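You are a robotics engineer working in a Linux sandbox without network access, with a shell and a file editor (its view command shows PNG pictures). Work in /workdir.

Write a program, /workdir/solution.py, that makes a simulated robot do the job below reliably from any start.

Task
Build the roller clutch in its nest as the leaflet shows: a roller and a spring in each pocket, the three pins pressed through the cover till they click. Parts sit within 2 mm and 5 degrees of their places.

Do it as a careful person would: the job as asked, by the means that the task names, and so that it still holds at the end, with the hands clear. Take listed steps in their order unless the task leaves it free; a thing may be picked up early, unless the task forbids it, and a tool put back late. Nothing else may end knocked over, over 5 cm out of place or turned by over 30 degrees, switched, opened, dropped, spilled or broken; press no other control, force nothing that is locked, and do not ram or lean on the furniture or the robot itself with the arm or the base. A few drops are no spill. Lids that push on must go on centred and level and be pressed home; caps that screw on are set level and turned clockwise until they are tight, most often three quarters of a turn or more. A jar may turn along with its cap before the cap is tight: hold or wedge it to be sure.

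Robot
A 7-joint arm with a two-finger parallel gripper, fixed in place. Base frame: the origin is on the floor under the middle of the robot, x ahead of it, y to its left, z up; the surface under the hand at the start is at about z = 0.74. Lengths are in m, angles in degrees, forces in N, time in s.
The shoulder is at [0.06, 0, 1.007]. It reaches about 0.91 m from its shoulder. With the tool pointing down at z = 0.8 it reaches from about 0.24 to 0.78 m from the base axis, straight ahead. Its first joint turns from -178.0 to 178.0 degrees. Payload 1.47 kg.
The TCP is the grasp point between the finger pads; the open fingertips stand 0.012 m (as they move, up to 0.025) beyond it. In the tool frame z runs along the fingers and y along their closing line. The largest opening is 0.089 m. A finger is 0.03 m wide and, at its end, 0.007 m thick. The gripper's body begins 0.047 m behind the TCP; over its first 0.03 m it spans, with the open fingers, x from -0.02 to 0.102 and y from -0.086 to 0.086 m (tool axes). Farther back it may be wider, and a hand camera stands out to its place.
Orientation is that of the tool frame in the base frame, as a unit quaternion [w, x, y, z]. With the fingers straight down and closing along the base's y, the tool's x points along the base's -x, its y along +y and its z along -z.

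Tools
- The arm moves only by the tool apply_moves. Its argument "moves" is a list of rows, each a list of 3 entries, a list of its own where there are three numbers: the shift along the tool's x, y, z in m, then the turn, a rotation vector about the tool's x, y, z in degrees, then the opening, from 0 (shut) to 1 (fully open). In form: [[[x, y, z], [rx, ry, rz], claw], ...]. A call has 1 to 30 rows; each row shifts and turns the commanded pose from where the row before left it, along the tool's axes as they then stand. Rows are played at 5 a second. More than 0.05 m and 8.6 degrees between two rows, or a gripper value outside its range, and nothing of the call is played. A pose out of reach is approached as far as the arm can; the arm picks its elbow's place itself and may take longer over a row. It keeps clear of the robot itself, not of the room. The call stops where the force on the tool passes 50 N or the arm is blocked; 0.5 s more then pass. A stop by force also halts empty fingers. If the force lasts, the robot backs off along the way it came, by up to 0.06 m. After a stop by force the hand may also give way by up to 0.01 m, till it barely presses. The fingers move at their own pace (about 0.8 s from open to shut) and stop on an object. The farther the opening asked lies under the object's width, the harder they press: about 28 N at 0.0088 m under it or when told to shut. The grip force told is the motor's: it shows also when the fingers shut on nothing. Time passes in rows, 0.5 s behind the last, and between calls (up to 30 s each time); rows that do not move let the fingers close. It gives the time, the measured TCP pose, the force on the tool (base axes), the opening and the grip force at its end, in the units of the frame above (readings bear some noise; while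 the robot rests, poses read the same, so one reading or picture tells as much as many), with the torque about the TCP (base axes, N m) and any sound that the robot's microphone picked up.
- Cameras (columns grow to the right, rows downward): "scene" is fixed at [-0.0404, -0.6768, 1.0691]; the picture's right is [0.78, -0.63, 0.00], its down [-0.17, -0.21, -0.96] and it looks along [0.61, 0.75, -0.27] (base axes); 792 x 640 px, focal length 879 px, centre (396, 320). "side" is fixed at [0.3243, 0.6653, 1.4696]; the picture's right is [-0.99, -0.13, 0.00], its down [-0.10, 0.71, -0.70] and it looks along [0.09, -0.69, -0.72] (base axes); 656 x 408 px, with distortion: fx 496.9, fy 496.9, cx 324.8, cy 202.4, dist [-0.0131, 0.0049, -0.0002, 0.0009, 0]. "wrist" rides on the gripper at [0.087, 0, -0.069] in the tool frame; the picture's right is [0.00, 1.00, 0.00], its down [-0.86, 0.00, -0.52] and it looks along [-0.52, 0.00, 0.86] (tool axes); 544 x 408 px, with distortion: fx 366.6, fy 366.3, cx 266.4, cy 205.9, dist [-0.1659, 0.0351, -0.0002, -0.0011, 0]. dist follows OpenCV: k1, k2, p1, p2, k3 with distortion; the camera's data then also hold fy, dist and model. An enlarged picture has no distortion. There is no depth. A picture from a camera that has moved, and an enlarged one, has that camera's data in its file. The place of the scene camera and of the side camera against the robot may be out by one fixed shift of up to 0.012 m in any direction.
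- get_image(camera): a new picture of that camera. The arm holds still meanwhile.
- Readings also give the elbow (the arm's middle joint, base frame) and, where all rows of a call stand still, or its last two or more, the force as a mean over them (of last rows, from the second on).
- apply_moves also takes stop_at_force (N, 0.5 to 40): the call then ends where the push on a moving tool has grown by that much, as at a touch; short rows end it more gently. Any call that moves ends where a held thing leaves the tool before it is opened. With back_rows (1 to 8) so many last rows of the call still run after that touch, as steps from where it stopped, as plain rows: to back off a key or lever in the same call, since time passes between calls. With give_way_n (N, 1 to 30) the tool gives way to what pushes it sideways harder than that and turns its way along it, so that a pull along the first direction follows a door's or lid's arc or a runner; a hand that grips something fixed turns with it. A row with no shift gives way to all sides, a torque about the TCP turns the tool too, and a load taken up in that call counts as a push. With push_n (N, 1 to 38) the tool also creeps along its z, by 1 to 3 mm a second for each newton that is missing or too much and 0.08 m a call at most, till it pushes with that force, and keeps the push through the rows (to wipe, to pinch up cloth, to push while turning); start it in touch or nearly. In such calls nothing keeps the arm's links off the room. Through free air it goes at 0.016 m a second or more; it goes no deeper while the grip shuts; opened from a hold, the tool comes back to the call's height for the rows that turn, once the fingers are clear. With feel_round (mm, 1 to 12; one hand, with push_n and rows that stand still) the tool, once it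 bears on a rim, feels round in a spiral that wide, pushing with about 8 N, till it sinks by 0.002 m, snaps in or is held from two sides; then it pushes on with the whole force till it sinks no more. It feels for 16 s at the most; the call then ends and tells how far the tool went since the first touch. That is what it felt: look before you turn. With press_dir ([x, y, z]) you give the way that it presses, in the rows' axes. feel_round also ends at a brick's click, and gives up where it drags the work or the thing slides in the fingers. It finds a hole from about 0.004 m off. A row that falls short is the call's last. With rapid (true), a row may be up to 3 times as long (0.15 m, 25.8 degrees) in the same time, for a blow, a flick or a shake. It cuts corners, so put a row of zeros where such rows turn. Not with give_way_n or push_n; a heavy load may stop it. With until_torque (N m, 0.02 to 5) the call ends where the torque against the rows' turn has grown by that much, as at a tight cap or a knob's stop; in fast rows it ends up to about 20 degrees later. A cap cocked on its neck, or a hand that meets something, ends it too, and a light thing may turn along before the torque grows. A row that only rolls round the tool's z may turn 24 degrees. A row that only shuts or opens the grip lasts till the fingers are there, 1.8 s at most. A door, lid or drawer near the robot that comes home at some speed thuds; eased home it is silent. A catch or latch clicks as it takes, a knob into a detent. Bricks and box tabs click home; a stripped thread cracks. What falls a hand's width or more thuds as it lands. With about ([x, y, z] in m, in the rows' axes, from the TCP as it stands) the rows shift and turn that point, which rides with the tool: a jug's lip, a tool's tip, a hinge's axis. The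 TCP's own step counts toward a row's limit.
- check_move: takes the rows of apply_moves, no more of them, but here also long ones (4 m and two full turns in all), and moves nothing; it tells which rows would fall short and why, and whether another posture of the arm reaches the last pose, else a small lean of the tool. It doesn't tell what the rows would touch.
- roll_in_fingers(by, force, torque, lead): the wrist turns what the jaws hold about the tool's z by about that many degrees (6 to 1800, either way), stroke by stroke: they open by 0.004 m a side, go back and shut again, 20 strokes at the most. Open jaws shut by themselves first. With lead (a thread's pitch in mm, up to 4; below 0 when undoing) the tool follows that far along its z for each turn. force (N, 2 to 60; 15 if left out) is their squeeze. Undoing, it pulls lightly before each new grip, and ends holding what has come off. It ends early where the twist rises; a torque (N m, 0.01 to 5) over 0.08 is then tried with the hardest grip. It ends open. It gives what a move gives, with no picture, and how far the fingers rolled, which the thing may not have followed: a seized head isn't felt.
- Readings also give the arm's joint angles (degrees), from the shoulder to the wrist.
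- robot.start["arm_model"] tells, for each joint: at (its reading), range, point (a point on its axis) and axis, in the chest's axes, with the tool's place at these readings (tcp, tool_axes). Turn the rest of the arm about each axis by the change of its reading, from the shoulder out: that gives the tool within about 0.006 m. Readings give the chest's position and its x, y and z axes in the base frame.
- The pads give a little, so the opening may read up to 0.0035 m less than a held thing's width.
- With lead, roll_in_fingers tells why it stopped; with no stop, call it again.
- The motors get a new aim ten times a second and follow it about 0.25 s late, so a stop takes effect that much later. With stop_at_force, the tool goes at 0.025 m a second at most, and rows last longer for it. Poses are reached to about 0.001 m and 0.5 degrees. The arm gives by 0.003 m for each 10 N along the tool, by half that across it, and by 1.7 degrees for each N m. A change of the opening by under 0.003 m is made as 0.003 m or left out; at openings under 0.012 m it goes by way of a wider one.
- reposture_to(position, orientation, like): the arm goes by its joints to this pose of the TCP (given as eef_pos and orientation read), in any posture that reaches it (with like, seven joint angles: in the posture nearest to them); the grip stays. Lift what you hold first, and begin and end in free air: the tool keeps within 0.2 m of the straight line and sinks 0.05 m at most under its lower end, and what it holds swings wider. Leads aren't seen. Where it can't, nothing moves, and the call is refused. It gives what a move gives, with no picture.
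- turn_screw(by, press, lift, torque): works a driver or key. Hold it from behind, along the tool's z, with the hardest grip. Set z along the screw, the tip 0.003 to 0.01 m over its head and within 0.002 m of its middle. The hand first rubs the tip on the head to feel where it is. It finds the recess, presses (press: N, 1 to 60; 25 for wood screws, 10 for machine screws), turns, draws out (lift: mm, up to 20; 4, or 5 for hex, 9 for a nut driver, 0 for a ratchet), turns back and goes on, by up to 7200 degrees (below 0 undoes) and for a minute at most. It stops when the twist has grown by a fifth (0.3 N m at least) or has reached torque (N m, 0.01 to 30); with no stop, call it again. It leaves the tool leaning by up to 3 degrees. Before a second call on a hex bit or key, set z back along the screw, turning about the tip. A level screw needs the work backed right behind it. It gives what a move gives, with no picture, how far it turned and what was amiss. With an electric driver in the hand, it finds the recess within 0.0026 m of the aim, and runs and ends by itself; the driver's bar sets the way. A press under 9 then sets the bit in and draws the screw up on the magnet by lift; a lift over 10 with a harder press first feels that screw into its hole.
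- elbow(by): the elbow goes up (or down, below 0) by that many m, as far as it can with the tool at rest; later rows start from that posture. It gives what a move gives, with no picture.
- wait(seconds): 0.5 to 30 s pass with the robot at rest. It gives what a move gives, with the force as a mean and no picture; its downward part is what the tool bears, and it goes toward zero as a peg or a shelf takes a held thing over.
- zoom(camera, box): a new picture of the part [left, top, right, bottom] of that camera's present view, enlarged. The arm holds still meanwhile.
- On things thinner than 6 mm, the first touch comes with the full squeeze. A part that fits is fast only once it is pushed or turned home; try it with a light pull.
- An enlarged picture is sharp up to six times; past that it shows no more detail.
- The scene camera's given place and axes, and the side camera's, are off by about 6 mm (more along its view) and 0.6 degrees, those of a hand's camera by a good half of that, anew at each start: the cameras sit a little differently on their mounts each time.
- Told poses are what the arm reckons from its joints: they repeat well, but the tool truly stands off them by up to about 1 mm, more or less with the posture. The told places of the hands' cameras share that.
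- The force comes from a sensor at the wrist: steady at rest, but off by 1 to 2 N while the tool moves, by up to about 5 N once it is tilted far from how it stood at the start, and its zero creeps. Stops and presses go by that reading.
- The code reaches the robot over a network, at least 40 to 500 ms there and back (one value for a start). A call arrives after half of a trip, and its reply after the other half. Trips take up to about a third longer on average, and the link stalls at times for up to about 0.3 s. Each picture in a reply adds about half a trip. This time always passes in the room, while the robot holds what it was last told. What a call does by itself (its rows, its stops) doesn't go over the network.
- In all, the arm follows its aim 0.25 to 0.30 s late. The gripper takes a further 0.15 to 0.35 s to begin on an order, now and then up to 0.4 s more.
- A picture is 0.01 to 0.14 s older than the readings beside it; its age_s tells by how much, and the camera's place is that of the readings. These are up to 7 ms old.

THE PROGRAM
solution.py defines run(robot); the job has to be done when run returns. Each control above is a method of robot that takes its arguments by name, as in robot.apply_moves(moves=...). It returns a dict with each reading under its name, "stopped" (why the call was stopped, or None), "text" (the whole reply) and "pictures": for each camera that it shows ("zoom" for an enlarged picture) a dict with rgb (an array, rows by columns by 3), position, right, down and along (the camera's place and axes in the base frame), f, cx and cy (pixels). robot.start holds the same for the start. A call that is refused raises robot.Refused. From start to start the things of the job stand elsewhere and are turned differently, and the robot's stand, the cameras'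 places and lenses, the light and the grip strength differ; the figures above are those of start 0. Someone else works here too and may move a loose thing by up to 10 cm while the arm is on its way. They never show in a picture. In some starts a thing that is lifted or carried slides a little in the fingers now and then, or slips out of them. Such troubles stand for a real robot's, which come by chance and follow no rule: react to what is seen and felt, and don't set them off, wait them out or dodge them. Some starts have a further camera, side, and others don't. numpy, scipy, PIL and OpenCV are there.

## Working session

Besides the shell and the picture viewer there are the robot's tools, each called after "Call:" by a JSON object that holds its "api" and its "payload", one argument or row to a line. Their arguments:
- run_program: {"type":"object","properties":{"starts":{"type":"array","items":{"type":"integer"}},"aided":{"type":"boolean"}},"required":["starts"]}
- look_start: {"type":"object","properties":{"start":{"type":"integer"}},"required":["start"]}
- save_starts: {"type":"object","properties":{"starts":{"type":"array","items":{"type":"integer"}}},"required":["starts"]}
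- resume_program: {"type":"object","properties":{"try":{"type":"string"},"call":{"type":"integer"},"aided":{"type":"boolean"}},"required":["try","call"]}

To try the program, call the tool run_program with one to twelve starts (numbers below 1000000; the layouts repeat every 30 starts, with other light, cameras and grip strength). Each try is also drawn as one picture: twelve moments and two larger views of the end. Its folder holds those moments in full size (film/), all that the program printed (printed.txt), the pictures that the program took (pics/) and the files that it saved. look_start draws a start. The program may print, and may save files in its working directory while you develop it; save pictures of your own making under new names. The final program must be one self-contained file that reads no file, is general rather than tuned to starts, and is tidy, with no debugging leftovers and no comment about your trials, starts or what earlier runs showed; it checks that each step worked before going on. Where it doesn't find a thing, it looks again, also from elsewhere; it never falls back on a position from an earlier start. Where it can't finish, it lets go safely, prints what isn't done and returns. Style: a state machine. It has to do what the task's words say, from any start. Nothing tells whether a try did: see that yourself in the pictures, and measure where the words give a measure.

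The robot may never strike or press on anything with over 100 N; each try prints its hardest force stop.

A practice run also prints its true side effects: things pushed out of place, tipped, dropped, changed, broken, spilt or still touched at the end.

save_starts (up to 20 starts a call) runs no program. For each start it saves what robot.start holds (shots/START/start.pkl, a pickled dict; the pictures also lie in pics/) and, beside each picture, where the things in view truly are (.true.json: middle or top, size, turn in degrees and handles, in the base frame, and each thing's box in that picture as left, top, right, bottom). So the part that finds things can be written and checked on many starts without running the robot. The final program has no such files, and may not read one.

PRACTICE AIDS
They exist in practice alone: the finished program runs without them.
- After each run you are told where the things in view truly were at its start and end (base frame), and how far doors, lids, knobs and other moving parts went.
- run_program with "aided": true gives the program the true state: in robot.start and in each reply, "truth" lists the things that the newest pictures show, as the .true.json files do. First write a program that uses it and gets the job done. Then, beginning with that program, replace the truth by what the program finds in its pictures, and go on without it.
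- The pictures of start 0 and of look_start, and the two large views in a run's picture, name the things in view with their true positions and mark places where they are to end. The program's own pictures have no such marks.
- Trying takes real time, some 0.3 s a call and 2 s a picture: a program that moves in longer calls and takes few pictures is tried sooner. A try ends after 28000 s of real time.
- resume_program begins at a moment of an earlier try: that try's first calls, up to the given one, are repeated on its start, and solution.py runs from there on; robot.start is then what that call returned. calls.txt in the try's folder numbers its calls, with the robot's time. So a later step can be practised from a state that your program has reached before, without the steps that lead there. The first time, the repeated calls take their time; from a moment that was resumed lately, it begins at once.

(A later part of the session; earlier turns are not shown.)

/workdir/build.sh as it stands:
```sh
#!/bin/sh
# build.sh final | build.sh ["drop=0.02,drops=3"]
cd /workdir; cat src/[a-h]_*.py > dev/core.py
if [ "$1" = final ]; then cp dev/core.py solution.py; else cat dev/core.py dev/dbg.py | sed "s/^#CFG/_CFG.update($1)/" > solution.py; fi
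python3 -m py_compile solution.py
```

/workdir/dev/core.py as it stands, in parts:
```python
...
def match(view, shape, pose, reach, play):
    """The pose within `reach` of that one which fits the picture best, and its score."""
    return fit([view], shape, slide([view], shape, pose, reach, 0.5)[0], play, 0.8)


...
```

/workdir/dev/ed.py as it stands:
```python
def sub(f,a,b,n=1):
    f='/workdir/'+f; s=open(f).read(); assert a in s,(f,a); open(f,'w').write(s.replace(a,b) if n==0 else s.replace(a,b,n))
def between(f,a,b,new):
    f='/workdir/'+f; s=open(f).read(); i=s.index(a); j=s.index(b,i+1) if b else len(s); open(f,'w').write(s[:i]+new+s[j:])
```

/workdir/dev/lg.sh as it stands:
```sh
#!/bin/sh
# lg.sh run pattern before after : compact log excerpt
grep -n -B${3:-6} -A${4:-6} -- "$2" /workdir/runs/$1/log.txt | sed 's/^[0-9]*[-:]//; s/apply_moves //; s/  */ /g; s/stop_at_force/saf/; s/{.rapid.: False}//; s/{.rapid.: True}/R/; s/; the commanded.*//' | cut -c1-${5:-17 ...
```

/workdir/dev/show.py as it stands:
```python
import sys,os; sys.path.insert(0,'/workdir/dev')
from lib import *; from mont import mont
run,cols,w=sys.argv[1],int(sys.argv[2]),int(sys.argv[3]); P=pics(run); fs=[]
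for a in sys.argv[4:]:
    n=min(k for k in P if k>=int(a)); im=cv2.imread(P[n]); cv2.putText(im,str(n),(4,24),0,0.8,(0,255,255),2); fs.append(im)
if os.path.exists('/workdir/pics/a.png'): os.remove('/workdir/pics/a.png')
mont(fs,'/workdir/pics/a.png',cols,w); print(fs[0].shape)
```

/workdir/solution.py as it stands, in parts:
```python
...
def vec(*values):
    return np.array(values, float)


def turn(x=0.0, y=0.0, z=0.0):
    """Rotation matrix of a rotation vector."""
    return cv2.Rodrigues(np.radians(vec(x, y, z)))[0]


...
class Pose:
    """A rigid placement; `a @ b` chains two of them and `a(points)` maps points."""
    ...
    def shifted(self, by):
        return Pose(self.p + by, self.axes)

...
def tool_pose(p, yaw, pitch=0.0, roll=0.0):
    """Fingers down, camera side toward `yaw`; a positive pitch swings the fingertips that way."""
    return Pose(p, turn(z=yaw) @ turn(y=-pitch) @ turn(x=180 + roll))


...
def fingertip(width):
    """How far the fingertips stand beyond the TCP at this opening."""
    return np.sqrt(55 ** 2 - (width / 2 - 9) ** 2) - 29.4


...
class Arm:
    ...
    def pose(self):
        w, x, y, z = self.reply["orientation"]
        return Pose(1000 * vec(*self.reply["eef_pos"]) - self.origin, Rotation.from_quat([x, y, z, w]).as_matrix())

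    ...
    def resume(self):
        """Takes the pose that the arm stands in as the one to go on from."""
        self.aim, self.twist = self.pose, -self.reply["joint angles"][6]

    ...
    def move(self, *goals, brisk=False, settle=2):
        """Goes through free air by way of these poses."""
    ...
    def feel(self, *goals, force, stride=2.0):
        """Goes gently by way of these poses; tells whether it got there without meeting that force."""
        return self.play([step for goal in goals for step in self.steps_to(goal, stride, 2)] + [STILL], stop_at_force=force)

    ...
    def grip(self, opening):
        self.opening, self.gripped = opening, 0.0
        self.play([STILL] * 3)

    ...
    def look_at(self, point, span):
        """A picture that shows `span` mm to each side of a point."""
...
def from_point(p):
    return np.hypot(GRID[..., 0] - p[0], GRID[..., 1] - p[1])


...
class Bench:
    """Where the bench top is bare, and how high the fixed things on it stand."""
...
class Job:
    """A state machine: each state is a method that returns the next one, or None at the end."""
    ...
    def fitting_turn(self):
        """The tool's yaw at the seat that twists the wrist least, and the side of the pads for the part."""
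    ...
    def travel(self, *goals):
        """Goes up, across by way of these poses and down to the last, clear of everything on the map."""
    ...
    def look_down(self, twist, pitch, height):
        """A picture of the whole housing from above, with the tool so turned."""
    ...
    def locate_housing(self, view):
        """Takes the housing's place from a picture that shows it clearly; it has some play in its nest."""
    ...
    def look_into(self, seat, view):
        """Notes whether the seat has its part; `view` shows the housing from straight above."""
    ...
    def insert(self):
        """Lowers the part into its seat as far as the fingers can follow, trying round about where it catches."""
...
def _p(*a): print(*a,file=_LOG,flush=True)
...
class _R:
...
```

```bash
cd /workdir && cat > dev/yaw.py <<'E'
import sys,re,glob
for pre in sys.argv[1:]:
  for d in sorted(glob.glob(f'/workdir/runs/{pre}*')):
    A=open(d+'/log.txt').read().splitlines(); R={}; cur=None; along={}
    for i,l in enumerate(A):
        g=re.match(r'(\w+) #(\d+) (\w*)',l)
        if g: cur=g[3]; st=g[1]
        g=re.match(r'  seat roller(\d+) 1 d\[(.*?)\]',l)
        if g: along[int(g[1])+6]=g[2].split()[:2]
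        if not cur or not cur.startswith('spring'): continue
        r=R.setdefault(cur,{})
        g=re.match(r'  inspect spring .* t\d+(m?)',l)
        if g: r['m']=g[1] or '-'
        g=re.match(r'  held exp\[ *(\S+).*rot\[(.*?)\]',l)
        if g: r['side']=g[1]; r['rz']=g[2].split()[2]
        g=re.match(r'  reached (\S+) offset \[(.*?)\] slant (\d+)',l)
        if g: r['reach']=g[1]; r['off']=','.join(g[2].split()); r['sl']=g[3]
        g=re.search(r' w(\S+) F(\[.*?\])',l)
        if g and st=='insert':
            if float(g[1])<12: r['F']=g[2]; r['w']=g[1]
        g=re.match(r'  seat (spring\d+) 1 d\[(.*?)\] y(\S+) s(\S+)(?: true\[(.*?)\] y(\S+))?',l)
        if g: R.setdefault(g[1],{}).setdefault('y',[]).append(f"{g[3]}({g[6]})"); R[g[1]]['d']=','.join(g[2].split()[:2])
    print(d.split('/')[-1])
    for k,r in R.items(): print('  ',k,*[f'{a}={b}' for a,b in r.items()],'roller',along.get(int(k[6:])))
E
python3 dev/yaw.py 018 | sed "s/'//g; s/  */ /g"
```

```text
018_start1
018_start11
 spring8 m=- side=-7.31 rz=-1.45 F=[-0.4, 0.2, 0.1] w=8.8 reach=31.9 off=0.,0. sl=0 y=[-1.3(-0), -0.1(-0)] d=-0.5,-0.1 roller [-0.1, -0.3]
 spring9 m=- side=7.89 rz=-0.84 F=[0.1, 0.0, -0.1] w=8.8 reach=30.8 off=0.,0. sl=0 y=[0.7(3), 0.9(3)] d=-0.1,0.1 roller [-0.1, -0.4]
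 spring10 m=- side=7.69 rz=-0.76 F=[-0.4, 0.3, 0.1] w=8.8 reach=31.5 off=0.,0. sl=0 y=[1.1(2), 1.1(2)] d=-0.1,-0.2 roller [-0.4, -0.4]
 spring11 m=- side=7.59 rz=-0.2 F=[-0.5, 0.3, 0.3] w=8.8 reach=30.8 off=0.,0. sl=0 y=[-0.7(-0), -0.9(-0)] d=0.5,0.1 roller [0.5, 0.6]
 spring12 m=- side=-7.1 rz=-1.9 F=[0.1, 0.1, -0.2] w=8.8 reach=33.3 off=0.,0. sl=0 y=[0.5(-0), 0.2(-0)] d=0.3,-0.3 roller [0.3, 1.]
 spring13 m=- side=-7.35 rz=-1.26 F=[-0.3, 0.3, 0.1] w=8.8 reach=30.9 off=0.,0. sl=0 y=[0.5(-0)] d=-0.3,0.3 roller [-0.2, 0.4]
018_start12
 spring8 m=- side=-7.42 rz=-0.66 F=[0.2, 0.0, 0.1] w=8.7 reach=31.0 off=0.,0. sl=0 y=[0.2(0), 0.2(0)] d=-0.5,-1.3 roller [-0.5, -0.4]
 spring9 m=- side=7.33 rz=-2.04 F=[0.3, 0.4, 0.2] w=8.7 reach=31.6 off=0.,0. sl=0 y=[2.4(3), 2.9(3)] d=-0.4,0.2 roller [-0.4, 0.]
 spring10 m=- side=7.24 rz=-1.27 F=[-0.1, 0.2, 0.1] w=8.7 reach=31.2 off=0.,0. sl=20 y=[0.0(0), 0.1(0)] d=-0.2,-0.1 roller [-0.2, 1.6]
 spring11 m=- side=7.23 rz=-0.78 F=[0.0, 0.4, 0.3] w=8.7 reach=30.9 off=0.,0. sl=0 y=[-0.1(0), -0.3(0)] d=-0.1,-0. roller [0.4, 1.1]
 spring12 m=- side=-7.72 rz=-1.2 F=[0.2, 0.2, 0.5] w=8.7 reach=30.5 off=0.,0. sl=0 y=[-0.0(0), -0.0(0)] d=-0.1,-0.7 roller [-0., -0.1]
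 spring13 m=- side=-7.32 rz=-1.71 F=[0.0, 0.0, 0.5] w=8.7 reach=31.5 off=0.,0. sl=0 y=[0.2(0)] d=-0.1,-0. roller [-0.6, -0.1]
018_start14
 spring8 m=- side=-8.09 rz=-2.79 F=[0.3, 1.0, 0.0] w=8.9 reach=31.3 off=0.,0. sl=0 y=[-2.0(-1), -1.1(-0)] d=-0.1,0.4 roller [-1., 0.6]
 spring9 m=- side=7.6 rz=-1.41 F=[0.2, 0.2, -0.1] w=8.9 reach=31.8 off=0.,0. sl=0 y=[-0.3(0), 0.1(1)] d=0.6,0.5 roller [-0.3, -0.1]
 spring10 m=- side=7.44 rz=-0.64 F=[1.1, 1.1, 0.2] w=8.9 reach=31.9 off=0.,0. sl=0 y=[0.9(1), 1.2(2)] d=0.3,-0.2 roller [0., -0.1]
 spring11 m=- side=7.43 rz=-2.28 F=[0.4, 0.4, 0.3] w=8.9 reach=31.3 off=0.,0. sl=0 y=[-0.1(1), 0.9(2)] d=-0.,-0.8 roller [0.1, -0.5]
 spring12 m=- side=-7.26 rz=-2.36 F=[1.0, 0.1, -0.1] w=8.9 reach=32.1 off=0.,0. sl=0 y=[-0.3(0), -0.0(1)] d=-0.3,0.4 roller [-0.2, 0.2]
 spring13 m=- side=-7.83 rz=-1.05 F=[0.7, 0.7, -0.3] w=8.9 reach=31.4 off=0.,0. sl=0 y=[-0.3(1)] d=-0.6,0.8 roller [-0.6, 0.2]
018_start15
 spring8 m=- side=7.38 rz=-1.36 F=[0.1, -0.3, 0.5] w=8.6 reach=31.3 off=0.,0. sl=20 y=[5.4(8), 5.6(8)] d=-0.,-0.4 roller [0.5, 1.4]
 spring9 m=- side=7.24 rz=-2.74 F=[0.1, -0.4, 0.1] w=8.6 reach=31.3 off=0.,0. sl=0 y=[3.1(6), 4.0(6)] d=0.6,-0.4 roller [-0.2, -0.]
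 spring10 m=- side=7.23 rz=-2.91 F=[-0.2, 0.1, 0.4] w=8.6 reach=31.1 off=0.,0. sl=0 y=[2.0(3), 2.6(3)] d=-0.3,-0.3 roller [-0.1, -0.2]
 spring11 m=- side=7.16 rz=-2.3 F=[0.3, 0.3, 0.1] w=8.6 reach=32.3 off=0.,0. sl=0 y=[-1.0(-2), -1.1(-2)] d=-0.2,0.5 roller [0.3, 0.6]
 spring12 m=- side=-7.34 rz=-3.25 F=[-0.2, 0.3, 0.2] w=8.6 reach=30.5 off=0.,0. sl=0 y=[0.3(0), 0.1(0)] d=0.1,0.6 roller [-0.9, 1.]
 spring13 m=- side=-7.49 rz=-3.29 F=[-0.3, 0.1, 0.1] w=8.6 reach=31.8 off=0.,0. sl=0 y=[0.8(2)] d=0.1,-0.7 roller [0.5, -0.1]
018_start16
 spring8 m=- side=7.6 rz=-1.77 F=[-0.6, -0.8, -0.2] w=8.8 reach=31.0 off=0.,0. sl=0 y=[0.1(-0), 0.1(-0)] d=0.5,-0.1 roller [-0.2, 0.3]
 spring9 m=- side=7.48 rz=-1.09 F=[-0.1, -0.7, 0.1] w=8.8 reach=31.7 off=0.,0. sl=0 y=[0.3(-0), -0.8(-0)] d=-0.2,0. roller [-0.4, 0.8]
 spring10 m=- side=7.02 rz=-0.9 F=[-0.1, -0.8, -0.2] w=8.8 reach=30.7 off=0.,0. sl=0 y=[0.4(-0), 0.5(-0)] d=-0.2,0.5 roller [0.6, 0.9]
 spring11 m=- side=7.14 rz=-0.06 F=[-0.3, -0.3, 0.0] w=8.8 reach=31.2 off=0.,0. sl=20 y=[0.4(-0), -0.1(-0)] d=-0.,0. roller [0.3, 2.]
 spring12 m=- side=-7.46 rz=-1.63 F=[-0.3, -0.7, -0.4] w=8.8 reach=31.2 off=0.,0. sl=0 y=[0.4(-0), 0.3(-0)] d=-0.3,-0.7 roller [0., -0.5]
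 spring13 m=- side=-7.55 rz=-3.41 F=[0.3, -0.7, 0.1] w=8.8 reach=32.1 off=0.,0. sl=0 y=[3.4(5)] d=0.1,-0.9 roller [-0.4, -0.5]
018_start17
 spring8 m=- side=7.3 rz=0.25 F=[0.1, -0.9, -0.3] w=9.0 reach=31.6 off=0.,0. sl=0 y=[0.3(0), -0.1(0), -0.8(0), 0.1(0), 0.7(2), -0.3(1)] d=0.2,0.4 roller [-0.3, -0.3]
 spring9 m=- side=8. rz=-0.48 F=[0.0, -0.4, -0.2] w=9.0 reach=31.1 off=0.,0. sl=0 y=[-2.5(-5), -2.5(-5), -2.6(-5), -2.5(-5), -1.8(-3), -2.4(-4)] d=-0.2,-0.7 roller [0.3, 0.1]
 spring10 m=- side=7.23 rz=0.36 F=[-0.4, -0.1, 0.3] w=9.0 reach=30.7 off=0.,0. sl=0 y=[-0.2(0), -0.3(0), -0.2(0), -0.3(0), -0.6(1), -0.1(-0)] d=-0.1,-0.1 roller [0.5, -0.5]
 spring11 m=- side=7.15 rz=-0.3 F=[-0.1, -0.5, 0.2] w=9.0 reach=30.6 off=0.,0. sl=0 y=[-0.9(-1), -0.9(-1), -1.0(-1), -1.1(-1), 0.3(0), -1.0(-1)] d=-0.1,-0.4 roller [-0.2, -0.6]
 spring12 m=- side=-7.64 rz=-0.27 F=[-0.6, -1.2, 18.9] w=9.0 reach=37.2 off=0.,0. sl=30 y=[-0.3(1), -0.3(1), -1.1(-0)] d=0.4,-0.9 roller [0.5, 9.4]
 spring13 m=- side=-7.67 rz=-0.76 F=[-0.2, 0.3, 0.4] w=9.0 reach=31.4 off=0.,0. sl=0 y=[-0.1(-0)] d=0.3,0.3 roller [-0.4, 0.2]
018_start18
 spring8 m=- side=7. rz=0.31 F=[0.2, 0.2, 0.2] w=9.0 reach=31.6 off=0.,0. sl=0 y=[2.5(4), 2.6(4), 2.3(4)] d=0.4,-0.7 roller [-0.9, -0.5]
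 spring9 m=- side=6.7 rz=-0.63 F=[0.0, -0.2, 0.3] w=9.0 reach=31.1 off=0.,0. sl=0 y=[1.3(3), 1.5(3), 1.4(3)] d=-0.,0.1 roller [0.2, 0.2]
 spring10 m=- side=7.68 rz=-0.18 F=[0.5, -0.1, 0.2] w=9.0 reach=32.7 off=0.,0. sl=0 y=[-0.5(-0), 0.4(-0)] d=0.2,0.4 roller [-0.3, 0.7]
 spring11 m=- side=8.28 rz=0.28 F=[0.5, -0.2, 0.3] w=9.0 reach=33.3 off=0.,0. sl=0 y=[-0.6(-1), -0.7(-1)] d=-0.2,0.1 roller [0.4, 0.6]
 spring12 m=- side=-7.08 rz=-1.28 F=[0.8, -0.3, 0.1] w=9.0 reach=31.7 off=0.,0. sl=0 y=[0.5(2), 1.2(2)] d=-0.,-0.2 roller [-0.4, 0.3]
 spring13 m=- side=-7.14 rz=-0.62 F=[1.1, 0.3, 0.1] w=9.0 reach=32.0 off=0.,0. sl=0 y=[-2.5(-2)] d=0.2,-0.7 roller [0.5, -0.5]
018_start19
 spring8 m=- side=7.33 rz=-0.41 F=[-0.2, -0.5, 0.4] w=8.7 reach=31.0 off=0.,0. sl=0 y=[4.5(6), 4.8(6)] d=0.5,-0.3 roller [0.1, 0.]
 spring9 m=- side=6.97 rz=-1.09 F=[0.0, -0.2, 0.5] w=8.7 reach=31.6 off=0.,0. sl=0 y=[1.8(3), 1.4(3)] d=0.2,0. roller [0.1, 0.1]
 spring10 m=- side=7.9 rz=0.01 F=[-0.1, -0.1, 0.3] w=8.7 reach=31.8 off=0.,0. sl=0 y=[0.2(-0), 0.3(0)] d=-0.3,0.4 roller [0.2, 0.7]
 spring11 m=- side=6.95 rz=0.18 F=[-0.3, 0.2, 0.2] w=8.7 reach=31.9 off=0.,0. sl=0 y=[-0.9(-1), -0.9(-1)] d=0.2,0.2 roller [-0.1, 0.8]
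 spring12 m=- side=-8.01 rz=-1.18 F=[-0.3, -0.1, 0.1] w=8.7 reach=31.0 off=0.,0. sl=0 y=[2.2(2), 1.7(2)] d=-0.3,0.3 roller [-0.7, 0.4]
 spring13 m=- side=-7.35 rz=-3.63 F=[0.2, 0.0, 0.1] w=8.7 reach=31.2 off=0.,0. sl=0 y=[0.1(0)] d=0.,-0.6 roller [-0.2, -0.4]
018_start6
 spring8 m=- side=-6.88 rz=-0.86 F=[-0.5, 0.5, 0.4] w=8.7 reach=31.8 off=0.,0. sl=0 y=[-1.0(-0), -0.9(0)] d=-0.4,-0.5 roller [-0.5, -0.1]
 spring9 m=- side=7.68 rz=-0.06 F=[-0.5, 0.0, 0.0] w=8.7 reach=31.8 off=0.,0. sl=0 y=[-0.8(-0), -0.9(0)] d=0.4,-0.5 roller [-0.3, 0.1]
 spring10 m=- side=7.78 rz=-0.65 F=[-0.3, 0.1, 0.2] w=8.7 reach=31.6 off=0.,0. sl=0 y=[-1.8(-0), -1.6(0)] d=0.4,0.3 roller [0.6, 0.4]
 spring11 m=- side=7.4 rz=-1.69 F=[-0.5, 0.4, 0.5] w=8.7 reach=30.5 off=0.,0. sl=0 y=[3.1(5), 3.1(5)] d=0.4,-0. roller [0.9, 0.9]
 spring12 m=- side=-7.51 rz=-0.71 F=[-0.7, 0.3, 0.3] w=8.7 reach=31.2 off=0.,0. sl=0 y=[0.7(1), -0.5(1)] d=0.,-0. roller [0.2, 0.]
 spring13 m=- side=-7.69 rz=1.23 F=[-0.2, 0.4, 0.1] w=8.7 reach=31.0 off=0.,0. sl=0 y=[-0.9(0)] d=0.1,0.2 roller [0.5, -0.6]
```

```bash
cd /workdir && grep -E 'origin|calib' runs/018_start15/log.txt; dev/lg.sh 018_start15 'approach #34[0-9] cover\|approach #35[0-9] cover' 16 1 200; dev/lg.sh 018_start15 'insert #254' 1 7 200; sed -n 340,356p runs/018_start15/calls.txt | cut -c1-150
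```

```text
calibrate #4 ring0
  calib 7 [ 1.43 -0.82 -2.49] [-0.02 -0.02 -0.01] [567.93  70.9    0.01] 89.75121873424159
  calib 7 [ 1.44 -0.83 -2.49] [-0.02 -0.02 -0.01] [567.93  70.9    0.  ] 89.7566293181387
  origin [  0.     0.   739.39]
 held exp[-7.49 -0. 38.4 ] dfoot[-1.47 -0.1 0.43] dmid[-0.99 -0.15 0.45] rot[-0.24 -2.87 -3.29] s0.67 true[-0.6 0.1 -1.1] t0
insert #339 spring13
 #340 t513.0 n3  p[594.8 99.5 85.1] e[-0.4 0.1 0.2] w8.6 F[-0.4, 0.2, 0.0] J[36, 26, -28, 109, 17, 47, -30] 
 #341 t516.5 n14 {'saf': 4} p[595.4 99.5 70.2] e[0.2 0.1 0.2] w8.6 F[-0.3, 0.1, 0.1] J[36, 28, -28, 109, 18, 45, -31] 
 #342 t518.2 n3 p[595.5 99.6 70.4] e[0.3 0.2 0.4] w15.8 F[-0.4, 0.0, 0.2] J[36, 28, -28, 109, 18, 45, -31] 
 #343 t519.2 n2  p[595.6 99.8 92. ] e[0.4 0.4 0.7] w15.8 F[-0.5, -0.1, 0.0] J[36, 26, -28, 109, 16, 48, -30] 
 reached 31.8 offset [0. 0.] slant 0
check #343 spring13
 #344 t521.1 n6 R p[515.8 41. 109.7] e[ 0. -0.3 -0.4] w25.9 F[-0.5, 0.0, 0.4] J[36, 0, -31, 144, 25, 19, -47] 
 housing [567.71 70.57] yaw89.71 z0.1 s0.52
 seat spring8 1 d[-0. -0.4 0. ] y5.6 s0.43 true[-0.3 -0.1 -0.5] y8 t0
 seat spring9 1 d[ 0.6 -0.4 0. ] y4.0 s0.46 true[-0.6 0.3 -0.5] y6 t0
 seat spring10 1 d[-0.3 -0.3 0. ] y2.6 s0.47 true[-0.5 0.1 -0.5] y3 t0
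 seat spring11 1 d[-0.2 0.5 0. ] y-1.1 s0.43 true[-0.2 0.4 -0.5] y-2 t0
 seat spring12 1 d[0.1 0.6 0. ] y0.1 s0.43 true[-0. 0.5 -0.5] y0 t0
 seat spring13 1 d[ 0.1 -0.7 0. ] y0.8 s0.42 true[-0.6 -1.2 -0.5] y2 t0
approach #351 cover14
 #352 t525.1 n7 R p[640. -68.4 98.5] e[ 0.2 -0.3 0.5] w25.9 F[-0.4, 0.2, 0.4] J[24, 35, -37, 97, 25, 55, -12] 
 held exp[ 7.24 -0. 38.53] dfoot[-0.42 -0.01 0.3 ] dmid[-0.43 -0.06 0.3 ] rot[-0.3 0.02 -2.74] s0.70 true[ 0.2 0.1 -0.7] t0
insert #254 spring9
 #255 t380.2 n3  p[529.6 80.2 85.6] e[-0. -0.1 0.6] w8.6 F[0.0, 0.0, 0.1] J[54, 18, -45, 125, 19, 42, 25] 
 #256 t383.7 n14 {'saf': 4} p[529.8 80.9 69.8] e[ 0.2 0.6 -0.3] w8.6 F[0.1, -0.4, 0.1] J[52, 20, -43, 126, 21, 40, 24] 
 #257 t385.4 n3 p[529.8 80.9 69.8] e[ 0.2 0.6 -0.3] w15.5 F[-0.1, 0.0, 0.1] J[52, 20, -43, 126, 21, 40, 24] 
 #258 t386.4 n2  p[529.6 79.7 91.2] e[ 0.1 -0.6 -0.5] w15.8 F[-0.2, -0.1, 0.1] J[54, 17, -45, 125, 18, 43, 26] 
 reached 31.3 offset [0. 0.] slant 0
check #258 spring9
 #259 t388.2 n5 R p[516.7 101.3 109.8] e[ 0.3 0.6 -0.3] w25.6 F[-0.5, -0.8, 0.1] J[82, 8, -66, 139, -14, 24, 59] 
340 513.0 s apply_moves
341 516.5 s apply_moves
342 518.2 s apply_moves
343 519.2 s apply_moves
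344 521.1 s apply_moves
345 521.3 s zoom
346 521.6 s zoom
347 521.9 s zoom
348 522.1 s zoom
349 522.4 s zoom
350 522.6 s zoom
351 522.9 s zoom
352 525.1 s apply_moves
353 525.3 s zoom
354 526.6 s apply_moves
355 526.8 s zoom
356 529.1 s apply_moves
```

```bash
cd /workdir && python3 dev/show.py 018_start15 3 520 346 347 348 349 350 351
```

```text
(410, 544, 3)
```

View /workdir/pics/a.png

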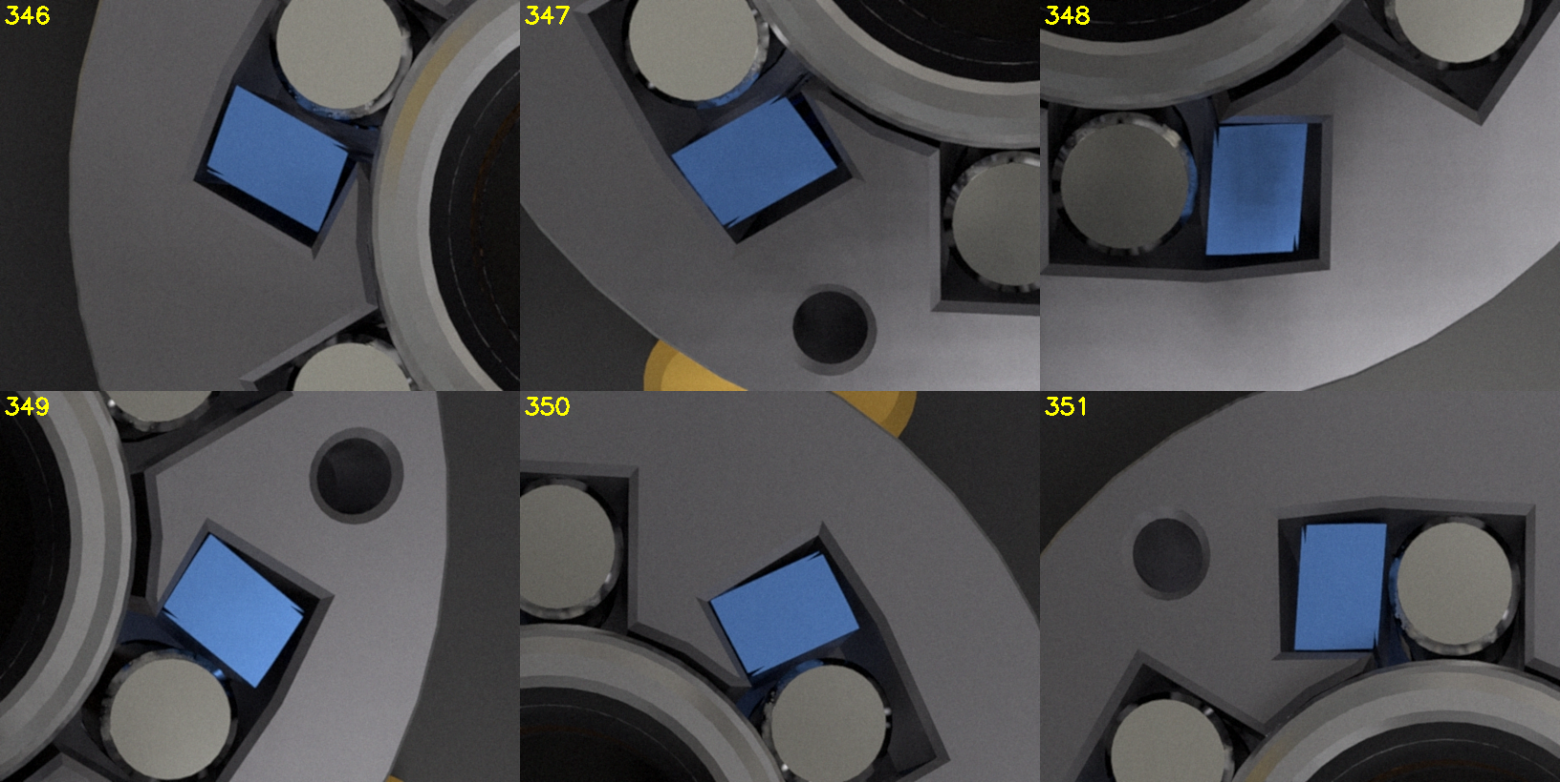

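```bash
cd /workdir && cp -r src src_v5 && cat > dev/xp.py <<'E'

# ---- experiment harness
def setup(robot,housing,yaw,oz,err):
    j=Job(_R(robot)); _J[0]=j; a=j.arm
    a.origin=vec(0,0,oz); a.resume(); a.mount_error=Pose(err); a.opening=26
    j.housing=Pose((*housing,0),turn(z=yaw)); _L['state']='x'
    j.bench=Bench.__new__(Bench); j.bench.hue=vec(0,0); j.bench.housing=j.housing
    j.bench.heights=np.where(from_point(j.housing.p)<51,44.,np.where(from_point(j.housing.p)<70,26.,12.))
    for s in j.seats[:14]: s.filled=s.felt=True
    return j
def report(j,ks):
    view=j.look_down(0,19,160); j.locate_housing(view)
    for k in ks: j.look_into(j.seats[k],view); j.look_into(j.seats[k-6],view)
def corner(j,seat,x,y,z,lean,spin=0):
    j.seat=seat; yaw,side=j.fitting_turn()
    t=tool_pose((0,0,0),yaw+spin,-side*lean)
    c=t((side*15,0,fingertip(0)))
    return t.shifted((j.housing@seat.pose)((x,y,z))-c)
def run(robot):
    j=setup(robot,(567.71,70.57),89.71,739.39,(1.44,-0.83,-2.49)); a=j.arm
    report(j,[8,9,10])
    for k,mode in ((8,'drag'),(9,'drag')):
        seat=j.seats[k]; a.grip(0)
        j.travel(corner(j,seat,0,-5,45,20))
        a.move(corner(j,seat,0,-5,22,20))
        a.feel(corner(j,seat,0,-5,16,20),force=2,stride=0.5)
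        z=19+a.pose.p[2]-corner(j,seat,0,-5,19,20).p[2]; _p('  touch',z,a.force)
        a.look_at((j.housing@seat.pose)((0,0,19)),25)
        za=19+a.aim.p[2]-corner(j,seat,0,-5,19,20).p[2]
        a.feel(corner(j,seat,0,-2,za-0.5,20),force=8,stride=0.5)
        a.move(corner(j,seat,0,-2,45,20))
        report(j,[k])
E
./build.sh >/dev/null; cat dev/xp.py >> solution.py
```

```text
(no output)
```

Call:
{"api": "resume_program", "payload": {
  "try": "018_start15",
  "call": 344,
  "aided": true
}}

```text
start 15: the program ran to its end; ended at 554 s after 30 calls; force stops 0; side effects: none; picture: runs/019_start15/film.png
truly, at the start (base frame, m): clutch roller middle [0.45, 0.267, 0.749], turned -81.0 degrees; accordion spring middle [0.401, 0.083, 0.749], turned 12.0 degrees; clutch roller middle [0.46, -0.04, 0.749], turned 104.0 degrees; accordion spring middle [0.67, 0.15, 0.749], turned 92.0 degrees; clutch roller middle [0.689, 0.309, 0.749], turned -158.0 degrees; accordion spring middle [0.703, 0.227, 0.749], turned -2.0 degrees; clutch roller middle [0.515, 0.402, 0.749], turned 67.0 degrees; accordion spring middle [0.563, -0.043, 0.749], turned -158.0 degrees; clutch roller middle [0.709, 0.02, 0.749], turned -47.0 degrees; accordion spring middle [0.725, 0.087, 0.749], turned -41.0 degrees; clutch roller middle [0.737, 0.167, 0.749], turned 17.0 degrees; accordion spring middle [0.458, 0.07, 0.749], turned -139.0 degrees; bronze thrust ring middle [0.532, -0.106, 0.744], turned -91.0 degrees; inner race middle [0.444, -0.225, 0.757], turned 39.0 degrees; clutch cover middle [0.681, -0.076, 0.748], turned 5.0 degrees; locking pin middle [0.659, -0.322, 0.752], turned -103.0 degrees
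truly, at the end (base frame, m): clutch roller middle [0.542, 0.055, 0.773], turned -82.0 degrees; accordion spring middle [0.535, 0.076, 0.773], turned -24.0 degrees; clutch roller middle [0.595, 0.085, 0.773], turned -171.0 degrees; accordion spring middle [0.6, 0.065, 0.773], turned -30.0 degrees; clutch roller middle [0.569, 0.039, 0.773], turned -95.0 degrees; accordion spring middle [0.557, 0.101, 0.773], turned -88.0 degrees; clutch roller middle [0.542, 0.086, 0.773], turned -49.0 degrees; accordion spring middle [0.589, 0.094, 0.773], turned -148.0 degrees; clutch roller middle [0.594, 0.056, 0.773], turned -151.0 degrees; accordion spring middle [0.547, 0.046, 0.773], turned -147.0 degrees; clutch roller middle [0.568, 0.101, 0.773], turned 10.0 degrees; accordion spring middle [0.579, 0.04, 0.773], turned -92.0 degrees; bronze thrust ring middle [0.568, 0.07, 0.76], turned -69.0 degrees; inner race middle [0.568, 0.071, 0.781], turned 76.0 degrees; clutch cover middle [0.681, -0.076, 0.748], turned 5.0 degrees; locking pin middle [0.659, -0.322, 0.752], turned -103.0 degrees
```

```bash
cd /workdir && sed 's/apply_moves //; s/  */ /g' runs/019_start15/log.txt | cut -c1-150; python3 dev/show.py 019_start15 3 520 14 18 20; ls runs/019_start15/pics | head -30
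```

```text
 #1 t522.7 n4 {'rapid': True} p[508. 62.2 109.9] e[-0.6 -0.2 -0.2] w25.9 F[-0.7, -0.2, 0.3] J[36, -1, -28, 147, -1, 14, 1] 
 housing [567.98 70.74] yaw89.76 z0.5 s0.58
 seat spring8 1 d[-0. -0.3 0. ] y5.5 s0.42 true[-0.5 0.1 -0.5] y8 t0
 seat roller2 1 d[ 0.4 -0.2 0. ] y-0.0 s0.76 true[-0.1 0.1 -0.5] y40 t0
 seat spring9 1 d[ 0.6 -0.3 0. ] y3.9 s0.44 true[-0.4 0.6 -0.5] y6 t0
 seat roller3 1 d[-0.1 -0.6 0. ] y-0.0 s0.69 true[-0.3 -0.1 -0.5] y41 t0
 seat spring10 1 d[-0.3 -0.3 0. ] y1.5 s0.44 true[-0.2 0.1 -0.5] y3 t0
 seat roller4 1 d[-0.1 -0.2 0. ] y0.0 s0.76 true[-0. 0.8 -0.5] y-52 t0
 #9 t526.4 n3 p[508.1 62. 110. ] e[-0.3 -0.3 -0. ] w0.0 F[-0.9, -0.3, 0.2] J[36, -1, -28, 147, -1, 14, 1] 
 #10 t529.1 n10 {'rapid': True} p[562.1 106.9 97.8] e[ 0. -0.2 0.4] w0.0 F[-0.2, 0.5, 0.5] J[30, 20, -27, 117, 39, 50, 68] 
 #11 t530.4 n3 {'rapid': False} p[562. 106.9 74.6] e[-0.1 -0.1 0.1] w0.0 F[-0.2, 0.4, 0.5] J[29, 22, -26, 118, 42, 47, 65] 
 #12 t533.1 n14 {'stop_at_force': 2} p[562.4 107.4 71.2] e[0.2 0.4 2.7] w0.0 F[-0.3, 0.5, 1.1] J[29, 23, -25, 117, 42, 47, 65] stopped in row 11: the 
 touch 18.72021740619809 [-0.3 0.5 1.1]
 #14 t535.6 n8 {'stop_at_force': 8} p[559.8 107.1 71.1] e[0.7 0. 0.4] w0.0 F[0.1, 1.2, 2.9] J[30, 22, -25, 118, 42, 46, 65] 
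 #15 t536.8 n3 {'rapid': False} p[559.4 107.2 97.5] e[0.3 0.2 0. ] w0.0 F[-0.1, 0.3, 0.3] J[31, 19, -27, 118, 38, 49, 68] 
 #16 t539.5 n10 {'rapid': True} p[508.9 62.1 110.2] e[ 0.1 -0.4 0.1] w25.9 F[-0.8, 0.1, 0.3] J[34, -1, -26, 147, -3, 14, 2] 
 housing [567.82 70.63] yaw89.74 z0.6 s0.60
 seat spring8 1 d[0. 0.4 0. ] y1.1 s0.38 true[-0.4 -0. -0.5] y2 t0
 seat roller2 1 d[0.3 0. 0. ] y-0.0 s0.73 true[-0. -0. -0.5] y40 t0
 #20 t542.0 n3 p[509. 62.2 110.2] e[ 0.2 -0.1 0.1] w0.0 F[-0.7, 0.1, 0.2] J[34, -1, -26, 147, -3, 14, 2] 
 #21 t544.1 n7 {'rapid': True} p[533.1 83.9 97.8] e[-0.4 0.2 0.3] w0.0 F[0.1, 0.7, 0.0] J[28, 25, -26, 106, 23, 69, 20] 
 #22 t545.4 n3 {'rapid': False} p[533.5 83.8 73.9] e[ 0.1 0.1 -0.6] w0.0 F[0.2, 1.2, 0.4] J[27, 28, -25, 107, 24, 66, 19] 
 #23 t547.7 n13 {'stop_at_force': 2} p[533.6 83.6 70.8] e[ 0.1 -0.1 2.3] w0.0 F[0.2, 0.5, 0.6] J[27, 28, -25, 107, 24, 66, 19] stopped in row 8: the f
 touch 18.320217406198097 [0.2 0.5 0.6]
 #25 t550.2 n8 {'stop_at_force': 8} p[532.4 81.7 71. ] e[0.5 0.6 0.7] w0.0 F[0.1, 0.4, 0.2] J[27, 28, -25, 107, 24, 66, 19] 
 #26 t551.5 n3 {'rapid': False} p[532.2 81.5 97.4] e[ 0.2 0.3 -0.1] w0.0 F[0.3, 0.6, 0.5] J[27, 25, -26, 106, 23, 69, 20] 
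 #27 t553.5 n7 {'rapid': True} p[508.1 62.9 110.1] e[-0.5 0.5 -0. ] w25.9 F[-0.6, -0.1, 0.5] J[36, -1, -28, 147, -3, 14, 2] 
 housing [568.03 70.49] yaw89.71 z0.5 s0.58
 seat spring9 1 d[ 0.7 -0.1 0. ] y3.5 s0.39 true[ 0.6 0.9 -0.5] y6 t0
 seat roller3 1 d[-0.1 -0.5 0. ] y-0.0 s0.71 true[-0.1 -0.3 -0.5] y41 t0
(410, 544, 3)
387_zoom.json
387_zoom.png
388_zoom.json
388_zoom.png
389_zoom.json
389_zoom.png
390_zoom.json
390_zoom.png
391_zoom.json
391_zoom.png
392_zoom.json
392_zoom.png
393_zoom.json
393_zoom.png
399_zoom.json
399_zoom.png
403_zoom.json
403_zoom.png
404_zoom.json
404_zoom.png
405_zoom.json
405_zoom.png
410_zoom.json
410_zoom.png
414_zoom.json
414_zoom.png
415_zoom.json
415_zoom.png
416_zoom.json
416_zoom.png
```

```bash
cd /workdir && python3 - <<'E'
import sys; sys.path.insert(0,'dev')
from ed import *
between('dev/xp.py','def run(robot):',None,'''def stroke(j,k,y0,y1,spin,deep,x=0):
        a=j.arm; seat=j.seats[k]; a.grip(0)
        j.travel(corner(j,seat,x,y0,45,20))
        a.move(corner(j,seat,x,y0,22,20))
        a.feel(corner(j,seat,x,y0,16,20),force=2,stride=0.5)
        z=19+a.pose.p[2]-corner(j,seat,0,y0,19,20).p[2]; _p('  touch',k,y0,y1,spin,round(z,1))
        a.move(corner(j,seat,x,y0,z-deep,20))
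        a.feel(corner(j,seat,x,y1,z-deep,20,spin),force=8,stride=0.5)
        a.move(corner(j,seat,x,y1,45,20,spin))
        report(j,[k])
def run(robot):
    j=setup(robot,(567.71,70.57),89.71,739.39,(1.44,-0.83,-2.49)); a=j.arm
    for k in (8,9,10,11,13): stroke(j,k,-5.5,-2.5,0,1.2)
    for k in (8,9,12): 
        stroke(j,k,-3.5,-3.5,-10,1.2)
        stroke(j,k,-5.5,-2.5,0,1.2)
''')
E
./build.sh >/dev/null; cat dev/xp.py >> solution.py
```

```text
(no output)
```

Call:
{"api": "resume_program", "payload": {
  "try": "018_start15",
  "call": 344,
  "aided": true
}}

```text
start 15: the program ran to its end; ended at 694 s after 121 calls; force stops 0; side effects: none; picture: runs/020_start15/film.png
truly, at the start (base frame, m): clutch roller middle [0.45, 0.267, 0.749], turned -81.0 degrees; accordion spring middle [0.401, 0.083, 0.749], turned 12.0 degrees; clutch roller middle [0.46, -0.04, 0.749], turned 104.0 degrees; accordion spring middle [0.67, 0.15, 0.749], turned 92.0 degrees; clutch roller middle [0.689, 0.309, 0.749], turned -158.0 degrees; accordion spring middle [0.703, 0.227, 0.749], turned -2.0 degrees; clutch roller middle [0.515, 0.402, 0.749], turned 67.0 degrees; accordion spring middle [0.563, -0.043, 0.749], turned -158.0 degrees; clutch roller middle [0.709, 0.02, 0.749], turned -47.0 degrees; accordion spring middle [0.725, 0.087, 0.749], turned -41.0 degrees; clutch roller middle [0.737, 0.167, 0.749], turned 17.0 degrees; accordion spring middle [0.458, 0.07, 0.749], turned -139.0 degrees; bronze thrust ring middle [0.532, -0.106, 0.744], turned -91.0 degrees; inner race middle [0.444, -0.225, 0.757], turned 39.0 degrees; clutch cover middle [0.681, -0.076, 0.748], turned 5.0 degrees; locking pin middle [0.659, -0.322, 0.752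], turned -103.0 degrees
truly, at the end (base frame, m): clutch roller middle [0.541, 0.055, 0.773], turned -81.0 degrees; accordion spring middle [0.536, 0.075, 0.773], turned -30.0 degrees; clutch roller middle [0.594, 0.085, 0.773], turned -171.0 degrees; accordion spring middle [0.6, 0.064, 0.773], turned -30.0 degrees; clutch roller middle [0.569, 0.039, 0.773], turned -95.0 degrees; accordion spring middle [0.557, 0.101, 0.773], turned -90.0 degrees; clutch roller middle [0.542, 0.085, 0.773], turned -54.0 degrees; accordion spring middle [0.588, 0.095, 0.773], turned -149.0 degrees; clutch roller middle [0.593, 0.056, 0.773], turned -156.0 degrees; accordion spring middle [0.547, 0.045, 0.773], turned -150.0 degrees; clutch roller middle [0.568, 0.1, 0.773], turned 2.0 degrees; accordion spring middle [0.579, 0.039, 0.773], turned -90.0 degrees; bronze thrust ring middle [0.568, 0.07, 0.76], turned -69.0 degrees; inner race middle [0.567, 0.07, 0.781], turned 77.0 degrees; clutch cover middle [0.681, -0.076, 0.748], turned 5.0 degrees; locking pin middle [0.659, -0.322, 0.752], turned -103.0 degrees
```

```bash
cd /workdir && grep -E "touch|seat|force': 8" runs/020_start15/log.txt | sed 's/apply_moves //; s/  */ /g; s/J\[.*\]//' | cut -c1-130
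```

```text
 touch 8 -5.5 -2.5 0 18.4
 #6 t533.4 n8 {'stop_at_force': 8} p[561. 106.7 71.3] e[ 1.6 -0.2 1.6] w0.0 F[0.4, 0.2, 4.6]  
 seat spring8 1 d[0. 0.4 0. ] y-0.3 s0.38 true[-0.3 0. -0.5] y0 t0
 seat roller2 1 d[ 0.3 -0.4 0. ] y-0.0 s0.75 true[ 0. 0. -0.5] y39 t0
 touch 9 -5.5 -2.5 0 18.6
 #17 t549.3 n8 {'stop_at_force': 8} p[533.1 82.6 71.3] e[0.8 1.2 1.4] w0.0 F[0.8, 1.0, 4.6]  
 seat spring9 1 d[0.1 0.6 0. ] y-0.1 s0.42 true[-0.3 0.4 -0.5] y0 t0
 seat roller3 1 d[-0.1 -0.6 0. ] y-0.0 s0.71 true[-0.2 -0.3 -0.5] y41 t0
 touch 10 -5.5 -2.5 0 18.6
 #28 t564.6 n8 {'stop_at_force': 8} p[541.6 45.1 70.8] e[ 0.9 -0. 0.9] w0.0 F[-0.4, 0.3, 3.6]  
 seat spring10 0 d[-0.2 0.6 0. ] y-0.4 s0.42 true[ 0. 0.8 -0.5] y0 t0
 seat roller4 1 d[ 0.1 -0.4 0. ] y0.0 s0.78 true[ 0.5 0.1 -0.5] y-51 t0
 touch 11 -5.5 -2.5 0 18.4
 #39 t580.5 n8 {'stop_at_force': 8} p[576.6 34.3 71.2] e[0.5 0.1 1.5] w0.0 F[-1.6, 0.1, 4.5]  
 seat spring11 0 d[-0.1 0.5 0. ] y-0.9 s0.43 true[ 0.9 0.5 -0.5] y0 t0
 seat roller5 1 d[0.4 0.7 0. ] y0.0 s0.78 true[ 1.2 1.5 -0.5] y-5 t0
 touch 13 -5.5 -2.5 0 18.6
 #50 t595.9 n7 {'stop_at_force': 8} p[595.4 95. 71. ] e[ 0.4 -1. 1.1] w0.0 F[-0.3, -0.3, 4.7]  
 seat spring13 1 d[-0.4 0.5 0. ] y0.7 s0.44 true[-1.3 0.1 -0.5] y1 t0
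 seat roller7 1 d[0.3 0.1 0. ] y-0.0 s0.76 true[-0.7 -0.5 -0.5] y39 t0
 touch 8 -3.5 -3.5 -10 18.5
 #61 t611.7 n7 {'stop_at_force': 8} p[561.5 106.8 70.9] e[-0.1 -0.2 1.1] w0.0 F[0.1, 1.1, 4.5]  
 seat spring8 1 d[-0. 0.4 0. ] y-0.8 s0.39 true[-0.4 0. -0.5] y-2 t0
 seat roller2 1 d[-0.6 -0.1 0. ] y-0.0 s0.74 true[-1. 0. -0.5] y32 t0
 touch 8 -5.5 -2.5 0 18.7
 #72 t628.3 n8 {'stop_at_force': 8} p[560.9 106.7 71.2] e[ 1.4 -0.3 1.2] w0.0 F[0.6, 0.7, 5.0]  
 seat spring8 1 d[0. 0.6 0. ] y0.0 s0.40 true[-0.4 0.2 -0.5] y0 t0
 seat roller2 1 d[-0.8 -0.5 0. ] y-0.0 s0.77 true[-1.1 0.2 -0.5] y32 t0
 touch 9 -3.5 -3.5 -10 18.6
 #83 t644.0 n6 {'stop_at_force': 8} p[533.4 83.7 71.1] e[-0.1 0.4 1.2] w0.0 F[0.2, 1.1, 4.7]  
 seat spring9 1 d[0.1 0.6 0. ] y0.0 s0.41 true[-1. 1.3 -0.5] y0 t0
 seat roller3 1 d[-0.6 -0.4 0. ] y-0.0 s0.74 true[-0.8 0.6 -0.5] y36 t0
 touch 9 -5.5 -2.5 0 18.7
 #94 t659.9 n8 {'stop_at_force': 8} p[533. 81.9 71.4] e[0.8 0.3 1.4] w0.0 F[0.4, 1.4, 4.6]  
 seat spring9 1 d[0.1 0.6 0. ] y-0.0 s0.40 true[-0.8 1.3 -0.5] y0 t0
 seat roller3 1 d[-0.6 -0.5 0. ] y-0.0 s0.72 true[-1.5 0.1 -0.5] y36 t0
 touch 12 -3.5 -3.5 -10 18.4
 #105 t674.8 n7 {'stop_at_force': 8} p[602.4 58.1 70.9] e[-0.1 0.2 1.2] w0.0 F[-0.3, -0.9, 4.4]  
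 seat spring12 1 d[-0. 0.1 0. ] y-0.7 s0.38 true[ 0.5 -0.5 -0.5] y-2 t0
 seat roller6 1 d[-1. 0.6 0. ] y-0.0 s0.76 true[-0.4 0.5 -0.5] y-6 t0
 touch 12 -5.5 -2.5 0 18.5
 #116 t690.3 n8 {'stop_at_force': 8} p[603.3 58.7 71. ] e[-0.1 -1. 1.2] w0.0 F[-0.9, -0.8, 5.2]  
 seat spring12 1 d[0.1 0.6 0. ] y-0.5 s0.41 true[ 0.7 -0.4 -0.5] y0 t0
 seat roller6 1 d[-1.1 0.4 0. ] y-0.0 s0.77 true[-1. 0.1 -0.5] y-6 t0
```

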